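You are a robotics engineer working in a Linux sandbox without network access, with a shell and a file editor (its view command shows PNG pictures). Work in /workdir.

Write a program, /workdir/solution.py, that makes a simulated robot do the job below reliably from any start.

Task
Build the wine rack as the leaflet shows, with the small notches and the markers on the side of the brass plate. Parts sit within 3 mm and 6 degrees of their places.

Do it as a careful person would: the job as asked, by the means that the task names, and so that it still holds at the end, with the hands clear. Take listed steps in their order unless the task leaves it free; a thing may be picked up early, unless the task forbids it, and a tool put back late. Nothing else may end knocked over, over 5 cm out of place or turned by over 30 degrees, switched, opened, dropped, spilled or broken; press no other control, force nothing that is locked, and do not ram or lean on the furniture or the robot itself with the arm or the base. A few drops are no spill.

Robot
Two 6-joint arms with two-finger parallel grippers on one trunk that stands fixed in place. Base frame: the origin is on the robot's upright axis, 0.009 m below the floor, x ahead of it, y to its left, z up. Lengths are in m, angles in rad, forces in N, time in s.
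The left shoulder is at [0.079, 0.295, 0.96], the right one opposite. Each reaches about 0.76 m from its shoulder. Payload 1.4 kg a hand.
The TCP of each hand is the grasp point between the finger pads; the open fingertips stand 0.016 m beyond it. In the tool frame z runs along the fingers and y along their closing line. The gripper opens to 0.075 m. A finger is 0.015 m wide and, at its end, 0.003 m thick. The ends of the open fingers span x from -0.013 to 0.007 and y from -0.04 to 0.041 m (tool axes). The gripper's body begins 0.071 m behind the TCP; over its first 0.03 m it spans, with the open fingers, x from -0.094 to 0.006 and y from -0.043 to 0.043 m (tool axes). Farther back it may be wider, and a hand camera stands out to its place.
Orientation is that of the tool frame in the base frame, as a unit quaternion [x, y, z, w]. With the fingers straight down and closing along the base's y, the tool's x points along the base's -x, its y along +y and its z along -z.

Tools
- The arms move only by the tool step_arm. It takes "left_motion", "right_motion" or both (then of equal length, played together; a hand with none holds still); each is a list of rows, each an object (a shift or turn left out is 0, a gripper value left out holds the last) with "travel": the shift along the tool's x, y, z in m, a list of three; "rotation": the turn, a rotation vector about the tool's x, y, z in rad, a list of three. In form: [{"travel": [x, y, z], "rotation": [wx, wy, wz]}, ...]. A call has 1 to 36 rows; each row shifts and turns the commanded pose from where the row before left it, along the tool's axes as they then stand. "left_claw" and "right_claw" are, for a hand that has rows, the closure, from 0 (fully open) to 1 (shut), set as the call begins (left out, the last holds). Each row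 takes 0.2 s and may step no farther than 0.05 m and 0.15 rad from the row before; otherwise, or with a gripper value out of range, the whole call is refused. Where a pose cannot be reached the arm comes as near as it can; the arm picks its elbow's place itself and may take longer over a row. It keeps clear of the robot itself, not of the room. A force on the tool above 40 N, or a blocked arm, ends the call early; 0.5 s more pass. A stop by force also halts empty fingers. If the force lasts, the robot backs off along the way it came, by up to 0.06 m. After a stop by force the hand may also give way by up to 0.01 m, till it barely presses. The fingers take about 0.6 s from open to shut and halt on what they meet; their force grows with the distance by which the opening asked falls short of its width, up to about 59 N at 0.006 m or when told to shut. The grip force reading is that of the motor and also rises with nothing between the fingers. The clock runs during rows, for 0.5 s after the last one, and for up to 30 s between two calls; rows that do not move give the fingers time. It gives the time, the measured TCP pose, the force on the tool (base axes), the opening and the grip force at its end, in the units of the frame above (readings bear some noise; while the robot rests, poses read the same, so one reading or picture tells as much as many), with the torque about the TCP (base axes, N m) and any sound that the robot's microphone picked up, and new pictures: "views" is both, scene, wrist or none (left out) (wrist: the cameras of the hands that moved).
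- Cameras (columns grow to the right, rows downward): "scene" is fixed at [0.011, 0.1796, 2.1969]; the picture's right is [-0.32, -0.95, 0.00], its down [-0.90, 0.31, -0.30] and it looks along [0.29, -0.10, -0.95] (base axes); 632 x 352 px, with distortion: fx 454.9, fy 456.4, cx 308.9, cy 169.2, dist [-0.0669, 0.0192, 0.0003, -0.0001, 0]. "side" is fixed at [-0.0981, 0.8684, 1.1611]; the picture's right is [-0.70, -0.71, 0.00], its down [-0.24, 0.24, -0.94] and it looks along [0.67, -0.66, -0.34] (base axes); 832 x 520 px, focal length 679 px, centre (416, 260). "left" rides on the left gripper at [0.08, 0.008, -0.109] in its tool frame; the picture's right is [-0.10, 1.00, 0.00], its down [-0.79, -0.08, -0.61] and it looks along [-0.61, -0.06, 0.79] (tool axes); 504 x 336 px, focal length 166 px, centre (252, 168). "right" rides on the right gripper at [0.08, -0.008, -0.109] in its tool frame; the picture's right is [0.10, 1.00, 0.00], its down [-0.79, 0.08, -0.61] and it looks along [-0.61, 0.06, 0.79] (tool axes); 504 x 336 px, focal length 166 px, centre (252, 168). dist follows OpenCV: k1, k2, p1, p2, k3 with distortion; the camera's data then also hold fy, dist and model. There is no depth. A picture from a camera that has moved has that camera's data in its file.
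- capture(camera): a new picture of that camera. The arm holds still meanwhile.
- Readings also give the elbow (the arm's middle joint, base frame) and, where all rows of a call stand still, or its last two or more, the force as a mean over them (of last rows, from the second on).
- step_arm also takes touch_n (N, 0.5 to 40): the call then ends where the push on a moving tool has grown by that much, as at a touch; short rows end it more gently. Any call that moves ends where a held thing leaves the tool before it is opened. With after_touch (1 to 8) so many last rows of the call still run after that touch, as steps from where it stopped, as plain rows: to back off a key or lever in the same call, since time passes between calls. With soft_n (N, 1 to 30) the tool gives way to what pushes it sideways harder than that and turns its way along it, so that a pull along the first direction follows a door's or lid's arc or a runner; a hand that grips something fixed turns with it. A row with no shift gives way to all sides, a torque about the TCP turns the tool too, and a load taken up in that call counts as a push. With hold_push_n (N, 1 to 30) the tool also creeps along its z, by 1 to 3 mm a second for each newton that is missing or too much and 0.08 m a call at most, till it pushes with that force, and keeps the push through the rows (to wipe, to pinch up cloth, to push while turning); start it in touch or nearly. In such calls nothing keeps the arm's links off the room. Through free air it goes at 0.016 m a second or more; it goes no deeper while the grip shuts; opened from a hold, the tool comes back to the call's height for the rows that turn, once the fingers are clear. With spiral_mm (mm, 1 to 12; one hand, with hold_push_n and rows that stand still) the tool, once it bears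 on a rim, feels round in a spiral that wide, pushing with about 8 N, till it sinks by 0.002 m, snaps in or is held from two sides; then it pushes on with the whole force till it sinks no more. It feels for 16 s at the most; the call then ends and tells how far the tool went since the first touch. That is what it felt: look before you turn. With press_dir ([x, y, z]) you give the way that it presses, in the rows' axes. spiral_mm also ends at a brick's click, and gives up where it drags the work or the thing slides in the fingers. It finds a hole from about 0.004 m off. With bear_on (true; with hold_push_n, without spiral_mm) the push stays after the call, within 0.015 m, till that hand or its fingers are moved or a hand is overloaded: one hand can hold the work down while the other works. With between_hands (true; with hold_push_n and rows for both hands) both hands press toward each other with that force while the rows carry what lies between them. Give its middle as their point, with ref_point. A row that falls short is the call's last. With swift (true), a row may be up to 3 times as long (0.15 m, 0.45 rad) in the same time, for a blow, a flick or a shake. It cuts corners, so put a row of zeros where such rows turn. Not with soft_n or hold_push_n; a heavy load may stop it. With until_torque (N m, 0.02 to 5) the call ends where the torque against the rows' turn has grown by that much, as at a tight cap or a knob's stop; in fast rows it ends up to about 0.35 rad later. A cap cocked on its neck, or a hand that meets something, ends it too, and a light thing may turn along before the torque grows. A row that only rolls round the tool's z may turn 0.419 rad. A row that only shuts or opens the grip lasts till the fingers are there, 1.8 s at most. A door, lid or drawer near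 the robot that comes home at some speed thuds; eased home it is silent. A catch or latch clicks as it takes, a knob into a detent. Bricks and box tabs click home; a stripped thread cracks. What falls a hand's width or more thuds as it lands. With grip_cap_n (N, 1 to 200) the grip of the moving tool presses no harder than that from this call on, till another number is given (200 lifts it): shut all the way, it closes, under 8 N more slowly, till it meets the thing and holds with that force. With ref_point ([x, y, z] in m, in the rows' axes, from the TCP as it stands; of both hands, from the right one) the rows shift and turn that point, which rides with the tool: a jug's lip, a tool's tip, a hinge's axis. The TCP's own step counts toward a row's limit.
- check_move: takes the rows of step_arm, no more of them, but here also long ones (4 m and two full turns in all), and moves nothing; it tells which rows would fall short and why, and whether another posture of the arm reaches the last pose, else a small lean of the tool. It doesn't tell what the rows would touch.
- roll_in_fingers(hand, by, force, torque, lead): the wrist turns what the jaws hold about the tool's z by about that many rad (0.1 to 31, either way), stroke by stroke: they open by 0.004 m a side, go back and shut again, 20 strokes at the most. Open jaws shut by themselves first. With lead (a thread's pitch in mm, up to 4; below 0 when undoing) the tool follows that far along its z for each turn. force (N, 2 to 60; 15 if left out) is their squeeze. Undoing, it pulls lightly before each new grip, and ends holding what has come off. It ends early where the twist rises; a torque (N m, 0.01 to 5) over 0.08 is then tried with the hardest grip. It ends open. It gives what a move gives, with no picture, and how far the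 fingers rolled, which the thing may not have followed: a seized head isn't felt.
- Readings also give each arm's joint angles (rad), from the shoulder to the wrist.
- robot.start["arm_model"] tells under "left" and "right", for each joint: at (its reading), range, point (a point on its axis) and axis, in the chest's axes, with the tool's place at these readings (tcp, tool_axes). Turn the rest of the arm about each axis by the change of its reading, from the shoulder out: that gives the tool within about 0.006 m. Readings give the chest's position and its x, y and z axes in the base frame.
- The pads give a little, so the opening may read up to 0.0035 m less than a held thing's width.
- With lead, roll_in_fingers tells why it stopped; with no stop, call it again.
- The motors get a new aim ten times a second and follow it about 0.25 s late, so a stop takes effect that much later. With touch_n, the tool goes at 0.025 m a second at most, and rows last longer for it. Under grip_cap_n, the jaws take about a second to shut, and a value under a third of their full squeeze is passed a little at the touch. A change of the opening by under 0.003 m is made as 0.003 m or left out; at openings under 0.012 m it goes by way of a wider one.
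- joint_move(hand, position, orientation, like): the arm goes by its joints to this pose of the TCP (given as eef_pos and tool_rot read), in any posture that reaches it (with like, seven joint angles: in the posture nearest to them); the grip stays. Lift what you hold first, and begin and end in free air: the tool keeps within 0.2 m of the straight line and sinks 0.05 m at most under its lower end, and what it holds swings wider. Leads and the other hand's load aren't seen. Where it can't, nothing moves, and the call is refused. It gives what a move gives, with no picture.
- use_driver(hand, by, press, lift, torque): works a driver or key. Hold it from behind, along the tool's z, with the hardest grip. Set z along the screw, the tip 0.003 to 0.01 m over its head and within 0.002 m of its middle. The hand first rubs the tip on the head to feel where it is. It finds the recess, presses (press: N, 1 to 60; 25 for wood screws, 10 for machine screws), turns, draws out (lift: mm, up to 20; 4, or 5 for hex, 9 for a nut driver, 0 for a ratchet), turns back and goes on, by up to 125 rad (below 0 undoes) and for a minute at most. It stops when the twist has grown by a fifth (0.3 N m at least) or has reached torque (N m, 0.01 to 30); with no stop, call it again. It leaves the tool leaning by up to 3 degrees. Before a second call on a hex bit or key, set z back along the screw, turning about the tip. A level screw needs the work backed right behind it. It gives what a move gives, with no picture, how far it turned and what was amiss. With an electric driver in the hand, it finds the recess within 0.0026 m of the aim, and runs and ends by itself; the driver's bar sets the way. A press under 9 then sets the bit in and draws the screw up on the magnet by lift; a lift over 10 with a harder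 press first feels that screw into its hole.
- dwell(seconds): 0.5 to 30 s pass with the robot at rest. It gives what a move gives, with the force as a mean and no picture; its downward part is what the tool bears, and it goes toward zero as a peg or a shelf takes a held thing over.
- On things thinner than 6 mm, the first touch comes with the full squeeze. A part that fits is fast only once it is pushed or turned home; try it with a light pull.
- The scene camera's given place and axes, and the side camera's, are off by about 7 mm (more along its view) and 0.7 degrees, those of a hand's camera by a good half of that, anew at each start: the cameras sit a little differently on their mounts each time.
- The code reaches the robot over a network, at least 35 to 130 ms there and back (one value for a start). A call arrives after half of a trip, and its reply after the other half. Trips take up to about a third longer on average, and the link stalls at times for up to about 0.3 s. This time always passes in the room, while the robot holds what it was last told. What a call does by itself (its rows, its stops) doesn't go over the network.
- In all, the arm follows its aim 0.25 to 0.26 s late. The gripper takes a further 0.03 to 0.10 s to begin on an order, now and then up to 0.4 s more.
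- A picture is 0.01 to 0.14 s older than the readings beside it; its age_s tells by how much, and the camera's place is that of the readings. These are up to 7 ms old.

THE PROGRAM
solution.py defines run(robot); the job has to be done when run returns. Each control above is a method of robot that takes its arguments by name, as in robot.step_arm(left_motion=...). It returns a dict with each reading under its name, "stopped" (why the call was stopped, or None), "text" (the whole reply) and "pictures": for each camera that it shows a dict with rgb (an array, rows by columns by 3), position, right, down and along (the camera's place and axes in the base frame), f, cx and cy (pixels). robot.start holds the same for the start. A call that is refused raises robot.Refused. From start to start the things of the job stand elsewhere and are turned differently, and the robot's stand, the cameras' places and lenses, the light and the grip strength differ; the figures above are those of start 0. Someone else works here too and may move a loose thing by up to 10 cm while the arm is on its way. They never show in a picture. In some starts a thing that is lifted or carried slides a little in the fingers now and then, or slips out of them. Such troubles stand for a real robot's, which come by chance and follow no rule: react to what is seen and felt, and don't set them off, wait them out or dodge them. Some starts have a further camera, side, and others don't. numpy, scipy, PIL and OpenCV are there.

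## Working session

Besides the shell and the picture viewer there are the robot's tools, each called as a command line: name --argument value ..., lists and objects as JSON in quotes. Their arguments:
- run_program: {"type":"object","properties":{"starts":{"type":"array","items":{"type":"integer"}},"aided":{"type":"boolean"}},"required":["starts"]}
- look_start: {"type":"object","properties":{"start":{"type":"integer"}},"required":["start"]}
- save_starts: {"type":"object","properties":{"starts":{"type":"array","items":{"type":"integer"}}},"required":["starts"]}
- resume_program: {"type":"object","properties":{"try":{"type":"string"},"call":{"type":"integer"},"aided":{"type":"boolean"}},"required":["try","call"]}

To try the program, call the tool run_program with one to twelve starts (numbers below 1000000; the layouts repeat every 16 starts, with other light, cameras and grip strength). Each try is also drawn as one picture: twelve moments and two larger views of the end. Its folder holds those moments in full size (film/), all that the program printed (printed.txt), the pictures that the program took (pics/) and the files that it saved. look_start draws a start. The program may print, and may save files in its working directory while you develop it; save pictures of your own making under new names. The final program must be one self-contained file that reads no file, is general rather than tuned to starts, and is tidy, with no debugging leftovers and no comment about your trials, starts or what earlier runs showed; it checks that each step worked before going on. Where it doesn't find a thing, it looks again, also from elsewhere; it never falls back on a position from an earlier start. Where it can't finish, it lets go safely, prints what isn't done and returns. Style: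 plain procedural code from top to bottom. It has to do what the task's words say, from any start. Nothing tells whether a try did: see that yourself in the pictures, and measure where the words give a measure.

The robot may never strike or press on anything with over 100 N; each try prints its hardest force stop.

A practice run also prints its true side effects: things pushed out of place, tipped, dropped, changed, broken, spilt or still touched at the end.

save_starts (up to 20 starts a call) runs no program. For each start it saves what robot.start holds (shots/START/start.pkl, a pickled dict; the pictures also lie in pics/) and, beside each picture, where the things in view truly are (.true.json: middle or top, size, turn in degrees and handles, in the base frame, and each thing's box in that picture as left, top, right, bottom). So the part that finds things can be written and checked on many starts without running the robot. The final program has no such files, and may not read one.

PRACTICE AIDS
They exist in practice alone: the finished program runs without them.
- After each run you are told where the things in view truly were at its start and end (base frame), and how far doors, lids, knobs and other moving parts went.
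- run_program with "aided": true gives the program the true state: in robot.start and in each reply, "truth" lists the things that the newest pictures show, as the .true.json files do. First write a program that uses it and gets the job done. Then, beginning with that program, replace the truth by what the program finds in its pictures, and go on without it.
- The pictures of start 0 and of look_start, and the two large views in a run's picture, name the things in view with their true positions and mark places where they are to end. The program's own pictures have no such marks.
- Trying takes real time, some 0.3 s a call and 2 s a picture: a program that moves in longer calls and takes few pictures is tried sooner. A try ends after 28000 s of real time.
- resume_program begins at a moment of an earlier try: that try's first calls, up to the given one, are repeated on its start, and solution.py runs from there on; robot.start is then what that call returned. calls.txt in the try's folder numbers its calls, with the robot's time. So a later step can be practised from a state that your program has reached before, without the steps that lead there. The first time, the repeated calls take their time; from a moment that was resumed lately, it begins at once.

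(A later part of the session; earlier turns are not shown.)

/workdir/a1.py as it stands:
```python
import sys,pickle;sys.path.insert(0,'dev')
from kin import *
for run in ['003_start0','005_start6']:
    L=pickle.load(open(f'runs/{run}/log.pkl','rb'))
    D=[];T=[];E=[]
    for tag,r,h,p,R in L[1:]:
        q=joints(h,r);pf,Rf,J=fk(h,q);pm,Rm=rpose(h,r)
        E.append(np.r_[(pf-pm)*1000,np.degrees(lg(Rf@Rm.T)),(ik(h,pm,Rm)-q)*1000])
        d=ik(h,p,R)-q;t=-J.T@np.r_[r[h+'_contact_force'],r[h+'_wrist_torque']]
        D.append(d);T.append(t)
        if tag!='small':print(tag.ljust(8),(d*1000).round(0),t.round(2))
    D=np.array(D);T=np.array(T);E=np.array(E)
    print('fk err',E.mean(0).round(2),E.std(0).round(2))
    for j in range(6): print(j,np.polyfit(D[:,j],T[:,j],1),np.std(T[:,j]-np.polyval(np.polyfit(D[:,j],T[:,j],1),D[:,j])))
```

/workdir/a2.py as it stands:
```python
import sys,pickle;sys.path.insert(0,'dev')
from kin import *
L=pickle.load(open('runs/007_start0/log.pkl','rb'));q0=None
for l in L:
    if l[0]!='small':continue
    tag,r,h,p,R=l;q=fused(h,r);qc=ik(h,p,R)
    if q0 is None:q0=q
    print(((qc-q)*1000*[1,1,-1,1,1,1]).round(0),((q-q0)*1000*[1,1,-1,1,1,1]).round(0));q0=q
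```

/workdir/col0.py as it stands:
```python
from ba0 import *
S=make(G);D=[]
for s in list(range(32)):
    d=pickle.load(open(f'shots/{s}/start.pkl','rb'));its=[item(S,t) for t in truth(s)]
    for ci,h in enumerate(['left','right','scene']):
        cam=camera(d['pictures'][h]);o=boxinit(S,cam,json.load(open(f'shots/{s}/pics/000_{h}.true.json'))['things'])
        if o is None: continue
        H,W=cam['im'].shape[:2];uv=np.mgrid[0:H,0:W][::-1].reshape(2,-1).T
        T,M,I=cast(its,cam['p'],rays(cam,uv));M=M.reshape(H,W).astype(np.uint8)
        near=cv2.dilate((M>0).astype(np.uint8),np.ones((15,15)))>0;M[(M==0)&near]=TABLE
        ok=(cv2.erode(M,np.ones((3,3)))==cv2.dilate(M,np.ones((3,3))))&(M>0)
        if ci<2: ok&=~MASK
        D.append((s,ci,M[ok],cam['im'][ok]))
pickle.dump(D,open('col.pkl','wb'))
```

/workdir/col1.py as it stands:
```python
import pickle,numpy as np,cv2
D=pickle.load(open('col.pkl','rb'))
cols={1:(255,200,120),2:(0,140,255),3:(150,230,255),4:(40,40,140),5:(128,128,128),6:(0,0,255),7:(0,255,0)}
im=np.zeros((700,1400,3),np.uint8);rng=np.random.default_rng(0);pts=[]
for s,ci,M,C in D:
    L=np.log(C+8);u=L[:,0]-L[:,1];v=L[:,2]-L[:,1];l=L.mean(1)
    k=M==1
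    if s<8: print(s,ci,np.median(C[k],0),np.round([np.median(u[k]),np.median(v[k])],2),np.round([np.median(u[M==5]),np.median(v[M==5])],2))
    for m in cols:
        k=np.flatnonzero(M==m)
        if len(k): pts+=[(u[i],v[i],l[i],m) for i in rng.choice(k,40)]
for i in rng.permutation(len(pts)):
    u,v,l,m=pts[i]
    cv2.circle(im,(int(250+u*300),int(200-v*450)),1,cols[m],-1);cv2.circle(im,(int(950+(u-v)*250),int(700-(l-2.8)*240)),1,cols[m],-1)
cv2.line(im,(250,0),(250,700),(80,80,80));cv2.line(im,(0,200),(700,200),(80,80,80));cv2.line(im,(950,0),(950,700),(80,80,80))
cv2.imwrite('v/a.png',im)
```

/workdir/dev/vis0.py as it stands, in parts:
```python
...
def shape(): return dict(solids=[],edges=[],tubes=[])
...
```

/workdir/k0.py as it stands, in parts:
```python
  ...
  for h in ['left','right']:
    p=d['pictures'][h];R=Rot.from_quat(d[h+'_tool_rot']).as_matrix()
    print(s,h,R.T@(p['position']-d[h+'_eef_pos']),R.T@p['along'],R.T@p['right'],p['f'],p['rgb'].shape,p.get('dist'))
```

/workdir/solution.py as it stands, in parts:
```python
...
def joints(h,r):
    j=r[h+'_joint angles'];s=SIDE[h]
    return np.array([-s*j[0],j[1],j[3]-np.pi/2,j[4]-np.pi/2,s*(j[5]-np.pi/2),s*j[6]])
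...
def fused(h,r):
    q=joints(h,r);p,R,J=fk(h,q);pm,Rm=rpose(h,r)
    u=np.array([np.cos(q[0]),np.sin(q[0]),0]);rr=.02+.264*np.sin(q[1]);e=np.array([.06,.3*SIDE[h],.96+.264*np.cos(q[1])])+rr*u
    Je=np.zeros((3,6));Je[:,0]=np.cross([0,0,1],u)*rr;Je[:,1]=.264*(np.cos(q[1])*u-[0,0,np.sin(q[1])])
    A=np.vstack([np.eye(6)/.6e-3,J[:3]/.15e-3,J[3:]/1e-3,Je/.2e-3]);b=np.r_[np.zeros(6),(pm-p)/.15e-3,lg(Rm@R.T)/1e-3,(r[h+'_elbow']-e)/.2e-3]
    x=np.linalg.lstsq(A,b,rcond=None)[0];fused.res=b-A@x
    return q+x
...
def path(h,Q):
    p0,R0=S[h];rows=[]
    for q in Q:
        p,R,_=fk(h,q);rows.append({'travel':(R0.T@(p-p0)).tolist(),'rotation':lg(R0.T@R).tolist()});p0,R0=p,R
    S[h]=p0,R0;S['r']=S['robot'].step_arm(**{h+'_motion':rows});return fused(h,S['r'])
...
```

View /workdir/start0/pics/000_side.png

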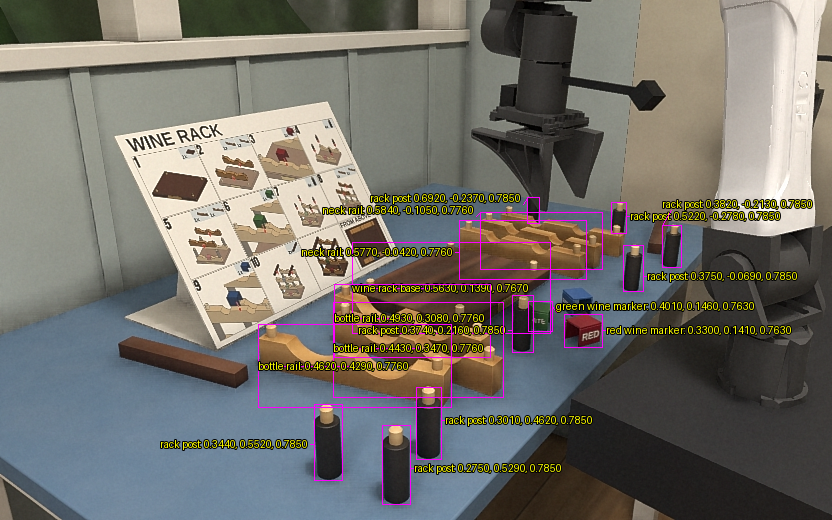

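View /workdir/start0/pics/000_scene.png

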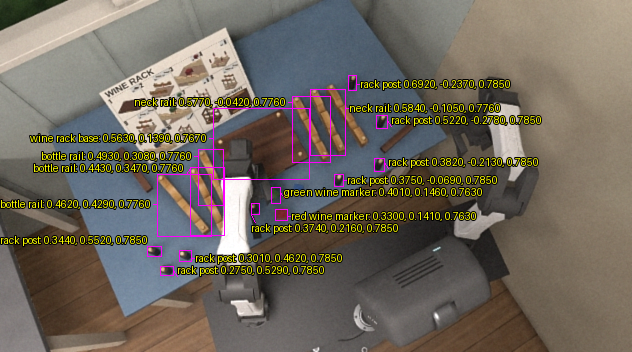

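```bash
cd /workdir && ls runs runs/007_start0 runs/007_start0/pics | head -80 && cat ba0.py && cat lay.py && cat mont.py
```

```text
runs:
002_start10
003_start0
005_start6
006_start0
006_start12
006_start15
006_start5
007_start0
008_start1
008_start2
009_start1
009_start2

runs/007_start0:
calls.txt
film
film.png
log.pkl
pics
printed.txt
solution.py

runs/007_start0/pics:
000_left.json
000_left.png
000_right.json
000_right.png
000_scene.json
000_scene.png
000_side.json
000_side.png
002_side.json
002_side.png
005_side.json
005_side.png
008_side.json
008_side.png
011_left.json
011_left.png
018_left.json
018_left.png
019_left.json
019_left.png
021_left.json
021_left.png
027_side.json
027_side.png
039_left.json
039_left.png
043_left.json
043_left.png
050_left.json
050_left.png
051_left.json
051_left.png
052_left.json
052_left.png
059_side.json
059_side.png
071_left.json
071_left.png
075_left.json
075_left.png
082_left.json
082_left.png
083_left.json
083_left.png
085_left.json
085_left.png
092_side.json
092_side.png
104_left.json
104_left.png
import sys,pickle,json,time;sys.path.insert(0,'dev')
from vis0 import *
from lay import truth
from scipy.optimize import least_squares
KIND={'wine rack base':'base','bottle rail':'bottle','neck rail':'neck','rack post':'post','red wine marker':'red','green wine marker':'green'}
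def item(S,t): return S[KIND[t['name']]],np.array([*t['centre'][:2],t['foot_top_z'][0]]),rv([0,0,np.radians(t['yaw'])])
def boxinit(S,cam,things):
    H,W=cam['im'].shape[:2];X=[];B=[]
    for t in things:
        if 'box' not in t: continue
        s,p,R=item(S,t);x=s['edges'][:,:3]@R.T+p
        if ((x-cam['p'])@cam['R'])[:,2].min()<0.03 or min(t['box'])<1 or t['box'][2]>W-2 or t['box'][3]>H-2: continue
        X.append(x);B.append(t['box'])
    if len(X)<4: return None
    def f(v):
        c=dict(cam,p=cam['p']+v[:3],R=rv(v[3:6])@cam['R']);u=[proj(c,x)+.5 for x in X]
        return (np.array([np.r_[a.min(0),a.max(0)] for a in u])-B).ravel()
    s=least_squares(f,np.zeros(6),loss='soft_l1')
    cam['p']=cam['p']+s.x[:3];cam['R']=rv(s.x[3:])@cam['R']
    return s.x,s.fun.reshape(-1,4)
MASK=np.zeros((336,504),np.uint8);cv2.fillPoly(MASK,[np.array([[100,336],[100,225],[180,135],[230,135],[230,222],[275,222],[275,135],[320,135],[405,225],[405,336]])],1);MASK=MASK>0
if __name__=='__main__':
  S=make(G)
  for s in range(14):
    d=pickle.load(open(f'shots/{s}/start.pkl','rb'))
    for h in ['left','right']:
        cam=camera(d['pictures'][h]);o=boxinit(S,cam,json.load(open(f'shots/{s}/pics/000_{h}.true.json'))['things'])
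        if o:
            x=o[0];tcp=np.array(d[h+'_eef_pos']);e=x[:3]+np.cross(x[3:6],tcp-d['pictures'][h]['position'])
            print(s,h,(x[:3]*1000).round(1),np.degrees(x[3:6]).round(2),'tcp',(e*1000).round(1),np.median(o[1],0).round(1),np.median(abs(o[1])).round(1))
  d=pickle.load(open(f'shots/0/start.pkl','rb'));cam=camera(d['pictures']['side']);boxinit(S,cam,json.load(open(f'shots/0/pics/000_side.true.json'))['things'])
  t=time.time();o=outline([item(S,t) for t in truth(0)],cam);print(time.time()-t,len(o['X']))
  cv2.imwrite('v/a.png',draw(cam,o)[550:1560,700:2100])
import json,pickle,numpy as np
def truth(i):
    T={}
    for c in ['scene','left','right','side']:
        try: d=json.load(open(f'shots/{i}/pics/000_{c}.true.json'))
        except: continue
        for t in d['things']: T[(t['name'],tuple(t.get('centre',t.get('top'))))]=t
    return sorted(T.values(),key=lambda t:t['name'])
if __name__=='__main__':
  names={}
  for i in range(16):
    T=truth(i); d=pickle.load(open(f'shots/{i}/start.pkl','rb'))
    print(i,len(T),d['left_eef_pos'],d['right_eef_pos'],d['pictures']['scene']['position'],d['pictures']['scene']['f'],list(d['pictures']))
    for t in T:
        names[t['name']]=t
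        if 'base' in t['name']: print('   ',t['centre'],t['yaw'],t['foot_top_z'])
  for n,t in names.items(): print(t)
import sys,cv2,numpy as np,glob
def mont(files,out,cols=3,scale=1):
    ims=[]
    for f in files:
        im=cv2.imread(f) if isinstance(f,str) else f
        if scale!=1: im=cv2.resize(im,None,fx=scale,fy=scale,interpolation=cv2.INTER_CUBIC if scale>1 else cv2.INTER_AREA)
        if isinstance(f,str): cv2.putText(im,f.split('/')[-1][:-4],(3,14),0,0.5,(0,255,255),1)
        ims.append(im)
    h,w=ims[0].shape[:2]
    ims=[cv2.resize(i,(w,h)) for i in ims]
    while len(ims)%cols: ims.append(np.zeros_like(ims[0]))
    cv2.imwrite(out,np.vstack([np.hstack(ims[i:i+cols]) for i in range(0,len(ims),cols)]))
if __name__=='__main__': mont(sys.argv[4:],sys.argv[1],int(sys.argv[2]),float(sys.argv[3]))
```

```bash
cd /workdir && P=runs/007_start0/pics; python3 mont.py v/a.png 3 1 $P/011_left.png $P/018_left.png $P/021_left.png $P/043_left.png $P/050_left.png $P/052_left.png $P/075_left.png $P/082_left.png $P/085_left.png; python3 mont.py v/b.png 4 0.8 $(for i in $(seq 0 15); do echo shots/$i/pics/000_scene.png; done)
```

```text
(no output)
```

View /workdir/v/a.png

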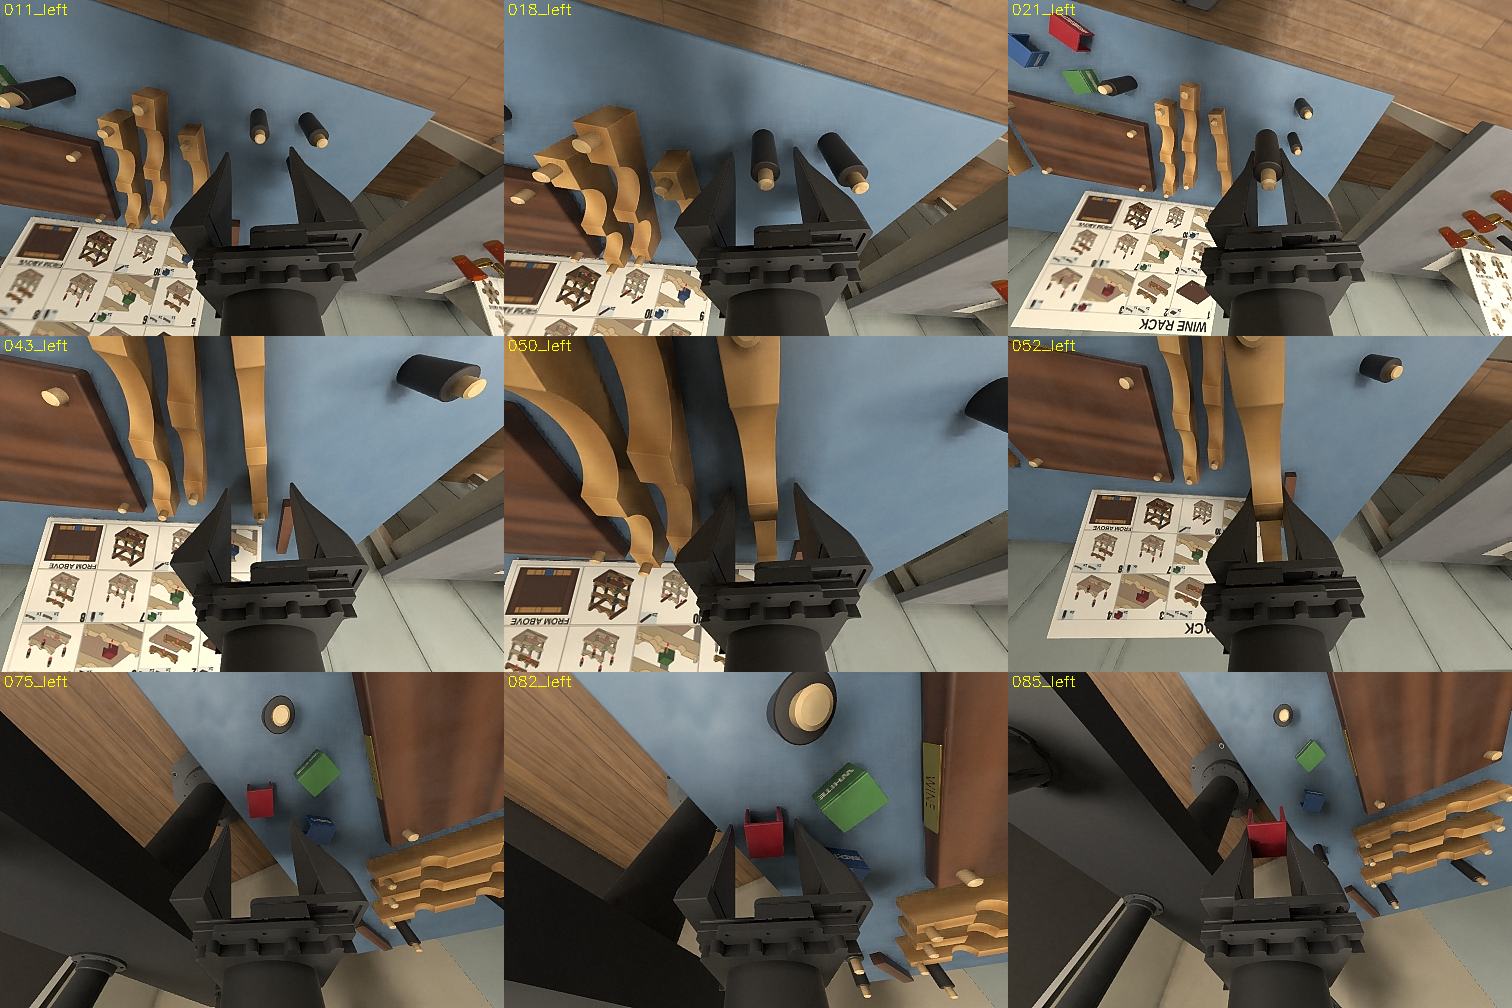

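View /workdir/v/b.png

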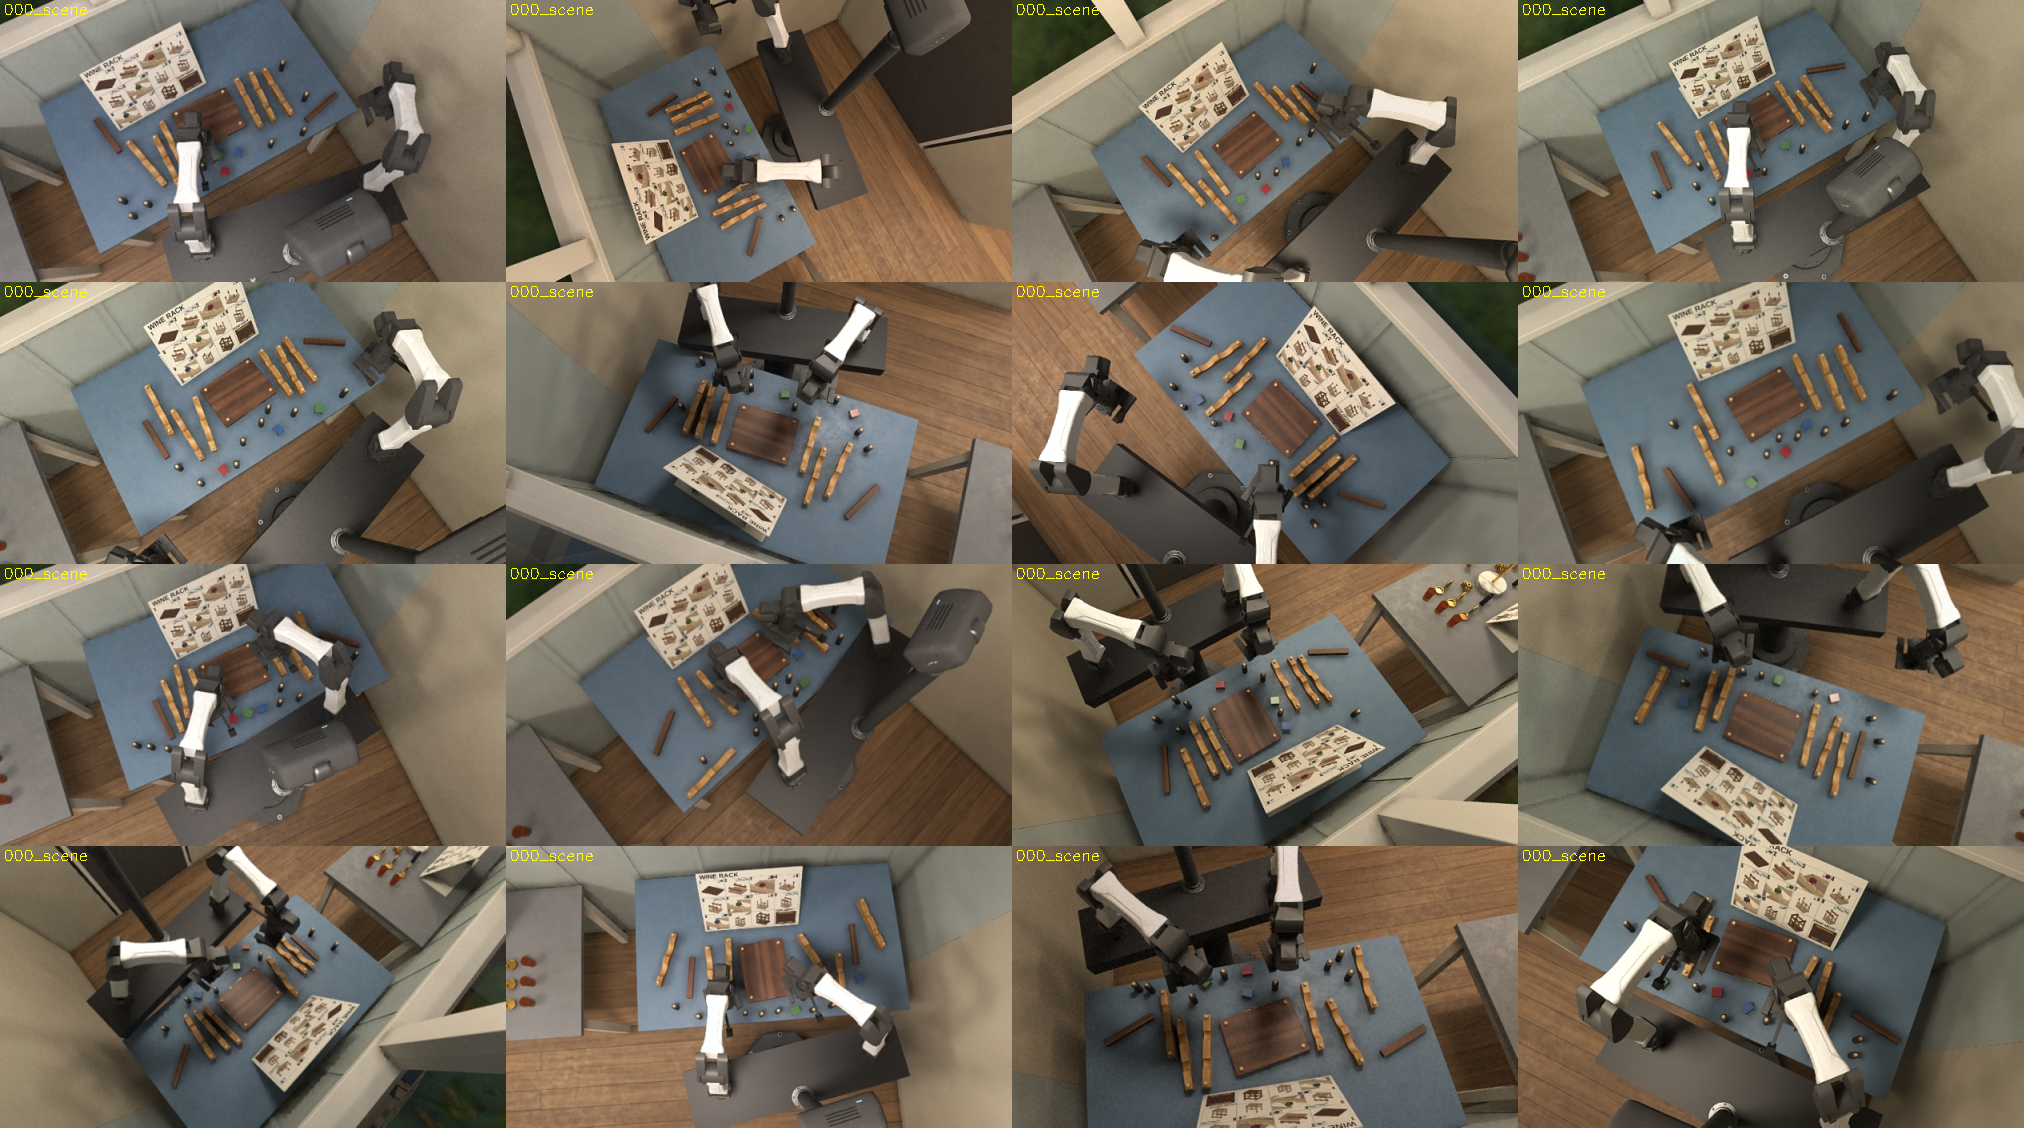

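```bash
cd /workdir && df -h . | tail -1 && free -g | head -2 && mkdir -p src old && mv a1.py a2.py boxpnp.py col0.py col1.py col2.py col.pkl k0.py ba*.txt old/ 
cat > src/a_core.py <<'EOF'
"""Builds the wine rack.

The program finds the parts by fitting their outlines to the pictures, and learns the errors of
the arms from the same fits. It slides the base to where both arms reach every peg, then mounts
the parts in the leaflet's order, looking before and after each grasp and each insertion.
Poses are 4 x 4 matrices; small motions are six numbers, a shift and then a rotation vector.
"""
from types import SimpleNamespace as Bag

import cv2
import numpy as np
from numpy.linalg import inv, norm
from scipy.spatial.transform import Rotation

world = Bag()

# ---------------------------------------------------------------- poses

X, Y, Z = np.eye(3)


def unit(v):
    return v / (norm(v, axis=-1, keepdims=True) + 1e-12)


def pose(shift=(0, 0, 0), rotation=(0, 0, 0)):
    shift, rotation = np.broadcast_arrays(np.asarray(shift, float), np.asarray(rotation, float))
    result = np.zeros(shift.shape[:-1] + (4, 4))
    matrices = Rotation.from_rotvec(rotation.reshape(-1, 3).copy()).as_matrix()
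    result[..., :3, :3] = matrices.reshape(shift.shape + (3,))
    result[..., :3, 3] = shift
    result[..., 3, 3] = 1
    return result


def turn(axis, angle):
    """Poses turned about the axis with that number."""
    i, j = (axis + 1) % 3, (axis + 2) % 3
    result = np.zeros(np.shape(angle) + (4, 4))
    result[..., axis, axis] = result[..., 3, 3] = 1
    result[..., i, i] = result[..., j, j] = np.cos(angle)
    result[..., j, i] = np.sin(angle)
    result[..., i, j] = -result[..., j, i]
    return result


def from_six(six):
    return pose(six[..., :3], six[..., 3:])


def to_six(frame):
    return np.concatenate([frame[..., :3, 3], Rotation.from_matrix(frame[..., :3, :3]).as_rotvec()], -1)


def carry(frame, points):
    """Points of a frame, or of many frames, in the outer axes."""
    return points @ np.swapaxes(frame[..., :3, :3], -1, -2) + frame[..., None, :3, 3]


def raised(frame, height):
    return pose(np.multiply.outer(height, Z)) @ frame


def heading(frame):
    return np.arctan2(frame[..., 1, 0], frame[..., 0, 0])


def blend(first, last, shares):
    return first @ from_six(np.outer(shares, to_six(inv(first) @ last)))


def adjoint(frame):
    """Turns a small motion in a frame's own axes into one about the outer origin."""
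    result = np.kron(np.eye(2), frame[:3, :3])
    result[:3, 3:] = np.cross(frame[:3, 3], frame[:3, :3].T).T
    return result


def lattice(*axes):
    return np.stack(np.meshgrid(*axes, indexing='ij'), -1).reshape(-1, len(axes)).astype(float)


# ---------------------------------------------------------------- the arms' kinematics

LINKS = pose([[0, 0, 0], [.02, 0, 0], [0, 0, .264], [.245, 0, .06], [0, 0, -.074], [0, 0, 0]])
AXES = (2, 1, 1, 1, 0, 2)
TOOL = pose([-.044, 0, -.1663], np.pi * Y)
LOWEST = np.array([-2.5, -1.5, -1.5, -3.08, -1.5, -2.03])
HIGHEST = np.array([2.5, 2., 1.45, -.06, 1.5, 2.03])
MASSES = ((1, 1.47, (0, 0, .13)), (2, .98, (.12, 0, .055)), (3, .47, (.05, 0, -.06)),
          (4, .4, (0, 0, -.003)), (5, .7, (-.003, 0, -.08)))
FRICTION_BAND = np.array([.005, .022, -.017, .013, .011, .012])
STIFFNESS = np.array([80, 80, 80, 10, 10, 10.])
FULL_OPENING = .075


def chain(root, angles):
    """The frames of the six links and of the tool."""
    frames = [root]
    for joint, axis in enumerate(AXES):
        frames.append(frames[-1] @ LINKS[joint] @ turn(axis, angles[..., joint]))
    return frames[1:] + [frames[-1] @ TOOL]


def jacobian(frames, point):
    axes = np.array([frame[:3, axis] for frame, axis in zip(frames, AXES)])
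    levers = point - np.array([frame[:3, 3] for frame in frames[:6]])
    return np.vstack([np.cross(axes, levers).T, axes.T])


def angles_for(root, tool):
    """Joint angles for tool poses, and by how much the arm stays short of full stretch."""
    wrist = inv(root) @ tool @ inv(TOOL)
    swing = np.arctan2(wrist[..., 1, 3], wrist[..., 0, 3])
    wrist = turn(2, -swing) @ wrist
    pitch = np.arctan2(wrist[..., 0, 2], wrist[..., 2, 2])
    bend = -np.arcsin(np.clip(wrist[..., 1, 2], -1, 1))
    roll = np.arctan2(wrist[..., 1, 0], wrist[..., 1, 1])
    out = wrist[..., 0, 3] - LINKS[1, 0, 3] - LINKS[4, 2, 3] * np.sin(pitch)
    up = wrist[..., 2, 3] - LINKS[4, 2, 3] * np.cos(pitch)
    upper, fore, span = norm(LINKS[2, :3, 3]), norm(LINKS[3, :3, 3]), np.hypot(out, up)
    fold = np.arccos(np.clip((span ** 2 - upper ** 2 - fore ** 2) / (2 * upper * fore), -1, 1))
    shoulder = np.arctan2(out, up) - np.arctan2(fore * np.sin(fold), upper + fore * np.cos(fold))
    elbow = fold - np.arctan2(LINKS[3, 0, 3], LINKS[3, 2, 3])
    return np.stack([swing, shoulder, elbow, pitch - shoulder - elbow, bend, roll], -1), upper + fore - span


def weight_torques(angles):
    frames = chain(np.eye(4), angles)
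    torques = np.zeros(6)
    for link, mass, middle in MASSES:
        torques[:link + 1] -= 9.8 * mass * jacobian(frames, carry(frames[link], np.array(middle))[0])[2, :link + 1]
    return torques


def motor_angles(arm, reply):
    """The motors' angles that agree best with the joint, tool and elbow readings."""
    read = np.array(reply[arm.name + '_joint angles'])[[0, 1, 3, 4, 5, 6]]
    angles = (read - np.pi / 2 * np.array([0, 0, 1, 1, 1, 0])) * [-arm.side, 1, 1, 1, arm.side, arm.side]
    frames = chain(arm.shoulder, angles)
    tip, elbow = frames[6][:3, 3], frames[2][:3, 3]
    twist = Rotation.from_quat(reply[arm.name + '_tool_rot']) * Rotation.from_matrix(frames[6][:3, :3].T)
    slopes = np.vstack([np.eye(6), jacobian(frames, tip), jacobian(frames, elbow)[:3] * [1, 1, 0, 0, 0, 0]])
    gaps = np.r_[np.zeros(6), reply[arm.name + '_eef_pos'] - tip, twist.as_rotvec(), reply[arm.name + '_elbow'] - elbow]
    noise = np.repeat([6e-4, 6e-4, 1.5e-4, 1e-3, 2e-4], 3)
    return angles + np.linalg.lstsq(slopes / noise[:, None], gaps / noise, rcond=None)[0]


def posture(arm, bearing, reach, height, tilt, bend=0, roll=0):
    """Joint angles for a tool pose given about the shoulder, in degrees, mirrored for the right arm."""
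    bearing, bend, roll = arm.side * np.radians([bearing, bend, roll])
    tool = (turn(2, bearing) @ pose([reach, 0, height]) @ turn(1, -np.radians(tilt))
            @ turn(0, bend) @ turn(2, roll) @ turn(1, np.pi))
    return angles_for(np.eye(4), tool)[0]
EOF
cat > exp_survey.py <<'EOF'
import pickle
PARK=(40,.19,.07,10)
SURVEY=[(30,.30,.03,20,0,0),(5,.42,.05,35,0,15),(0,.30,0,5,-10,-60),(-35,.40,.03,30,0,0),(-50,.29,0,5,15,50)]
def play(robot,arm,q,**kw):
    q0=angles_for(arm.shoulder,arm.command)[0]
    for n in range(1,37):
        T=chain(arm.shoulder,np.linspace(q0,q,n+1))[6];s=to_six(inv(T[:-1])@T[1:])
        if norm(s[:,:3],axis=1).max()<.04 and norm(s[:,3:],axis=1).max()<.13: break
    rows=[dict(travel=r[:3].tolist(),rotation=r[3:].tolist()) for r in s]+[dict(travel=[0,0,0])]*2
    arm.command=T[-1]
    return robot.step_arm(**{arm.name+'_motion':rows},**kw)
def run(robot):
    arms=[Bag(name=n,side=s,shoulder=pose([.06,.3*s,.96])) for n,s in(('left',1),('right',-1))]
    log=[robot.start]
    for a in arms:
        a.command=chain(a.shoulder,motor_angles(a,robot.start))[6]
    play(robot,arms[0],posture(arms[0],*PARK))
    log.append(play(robot,arms[1],posture(arms[1],*PARK),views='scene'))
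    for a in arms:
        for s in SURVEY: log.append(play(robot,a,posture(a,*s),views='wrist'))
        play(robot,a,posture(a,*PARK))
    print([r['stopped'] for r in log[1:] if r['stopped']])
    pickle.dump(log,open('log.pkl','wb'))
EOF
cat src/a_core.py exp_survey.py > solution.py
python3 -c "
from solution import *
np.set_printoptions(precision=3,suppress=True)
a=Bag(name='left',side=1,shoulder=pose([.06,.3,.96]))
for s in [PARK]+SURVEY:
    q=posture(a,*s);print(q,chain(a.shoulder,q)[6][:3,3],((q>LOWEST)&(q<HIGHEST)).all())
import sys;sys.path.insert(0,'dev');import kin
for i in range(16):
  d=pickle.load(open(f'shots/{i}/start.pkl','rb'));print(i,abs(motor_angles(a,d)-kin.fused('left',d)).max().round(6),d['left_eef_pos'],d['right_eef_pos'])
"
```

```text
/dev/vda        252G  2.3G   79G   3% /
               total        used        free      shared  buff/cache   available
Mem:               3           0           3           0           0           3
[ 0.698 -0.281  0.278 -0.172 -0.     0.   ] [0.206 0.422 1.03 ] True
[ 0.524 -0.049  0.261 -0.561  0.     0.   ] [0.32 0.45 0.99] True
[ 0.119  0.172  0.024 -0.807 -0.018  0.236] [0.478 0.337 1.01 ] True
[-0.028  0.109  0.199 -0.4   -0.172 -1.019] [0.36 0.3  0.96] True
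[-0.611  0.174  0.066 -0.763  0.     0.   ] [0.388 0.071 0.99 ] True
[-0.907  0.099  0.211 -0.389  0.265  0.908] [0.246 0.078 0.96 ] True
0 0.0 [0.3295, 0.2193, 0.9676] [0.2804, -0.4354, 0.9657]
1 0.0 [0.3504, 0.1823, 0.9534] [0.3377, -0.5075, 0.9549]
2 0.0 [0.3209, 0.527, 0.9576] [0.3105, -0.1161, 0.996]
3 0.0 [0.2928, 0.1566, 1.0112] [0.2849, -0.4225, 0.9562]
4 0.0 [0.2852, 0.4294, 0.9666] [0.2366, -0.4913, 0.9655]
5 0.0 [0.3073, 0.1345, 1.0208] [0.2976, -0.1502, 0.9665]
6 0.0 [0.2595, 0.4618, 0.9807] [0.311, -0.1135, 0.9945]
7 0.0 [0.2437, 0.4856, 0.9678] [0.2759, -0.4382, 0.9664]
8 0.0 [0.2623, 0.0654, 0.9636] [0.3353, -0.2057, 0.9614]
9 0.0 [0.3446, 0.1902, 0.9566] [0.3214, -0.0773, 0.9567]
10 0.0 [0.3215, 0.2284, 0.9664] [0.2654, -0.0664, 0.9665]
11 0.0 [0.2519, 0.4774, 0.9623] [0.3114, -0.1124, 0.9652]
12 0.0 [0.348, 0.2892, 0.9553] [0.2693, -0.0072, 0.9581]
13 0.0 [0.3398, 0.2004, 0.9523] [0.32, -0.0905, 0.9521]
14 0.0 [0.3481, 0.1839, 0.9629] [0.3194, -0.088, 0.9626]
15 0.0 [0.2953, 0.2621, 1.0161] [0.2681, -0.0361, 0.9643]
```

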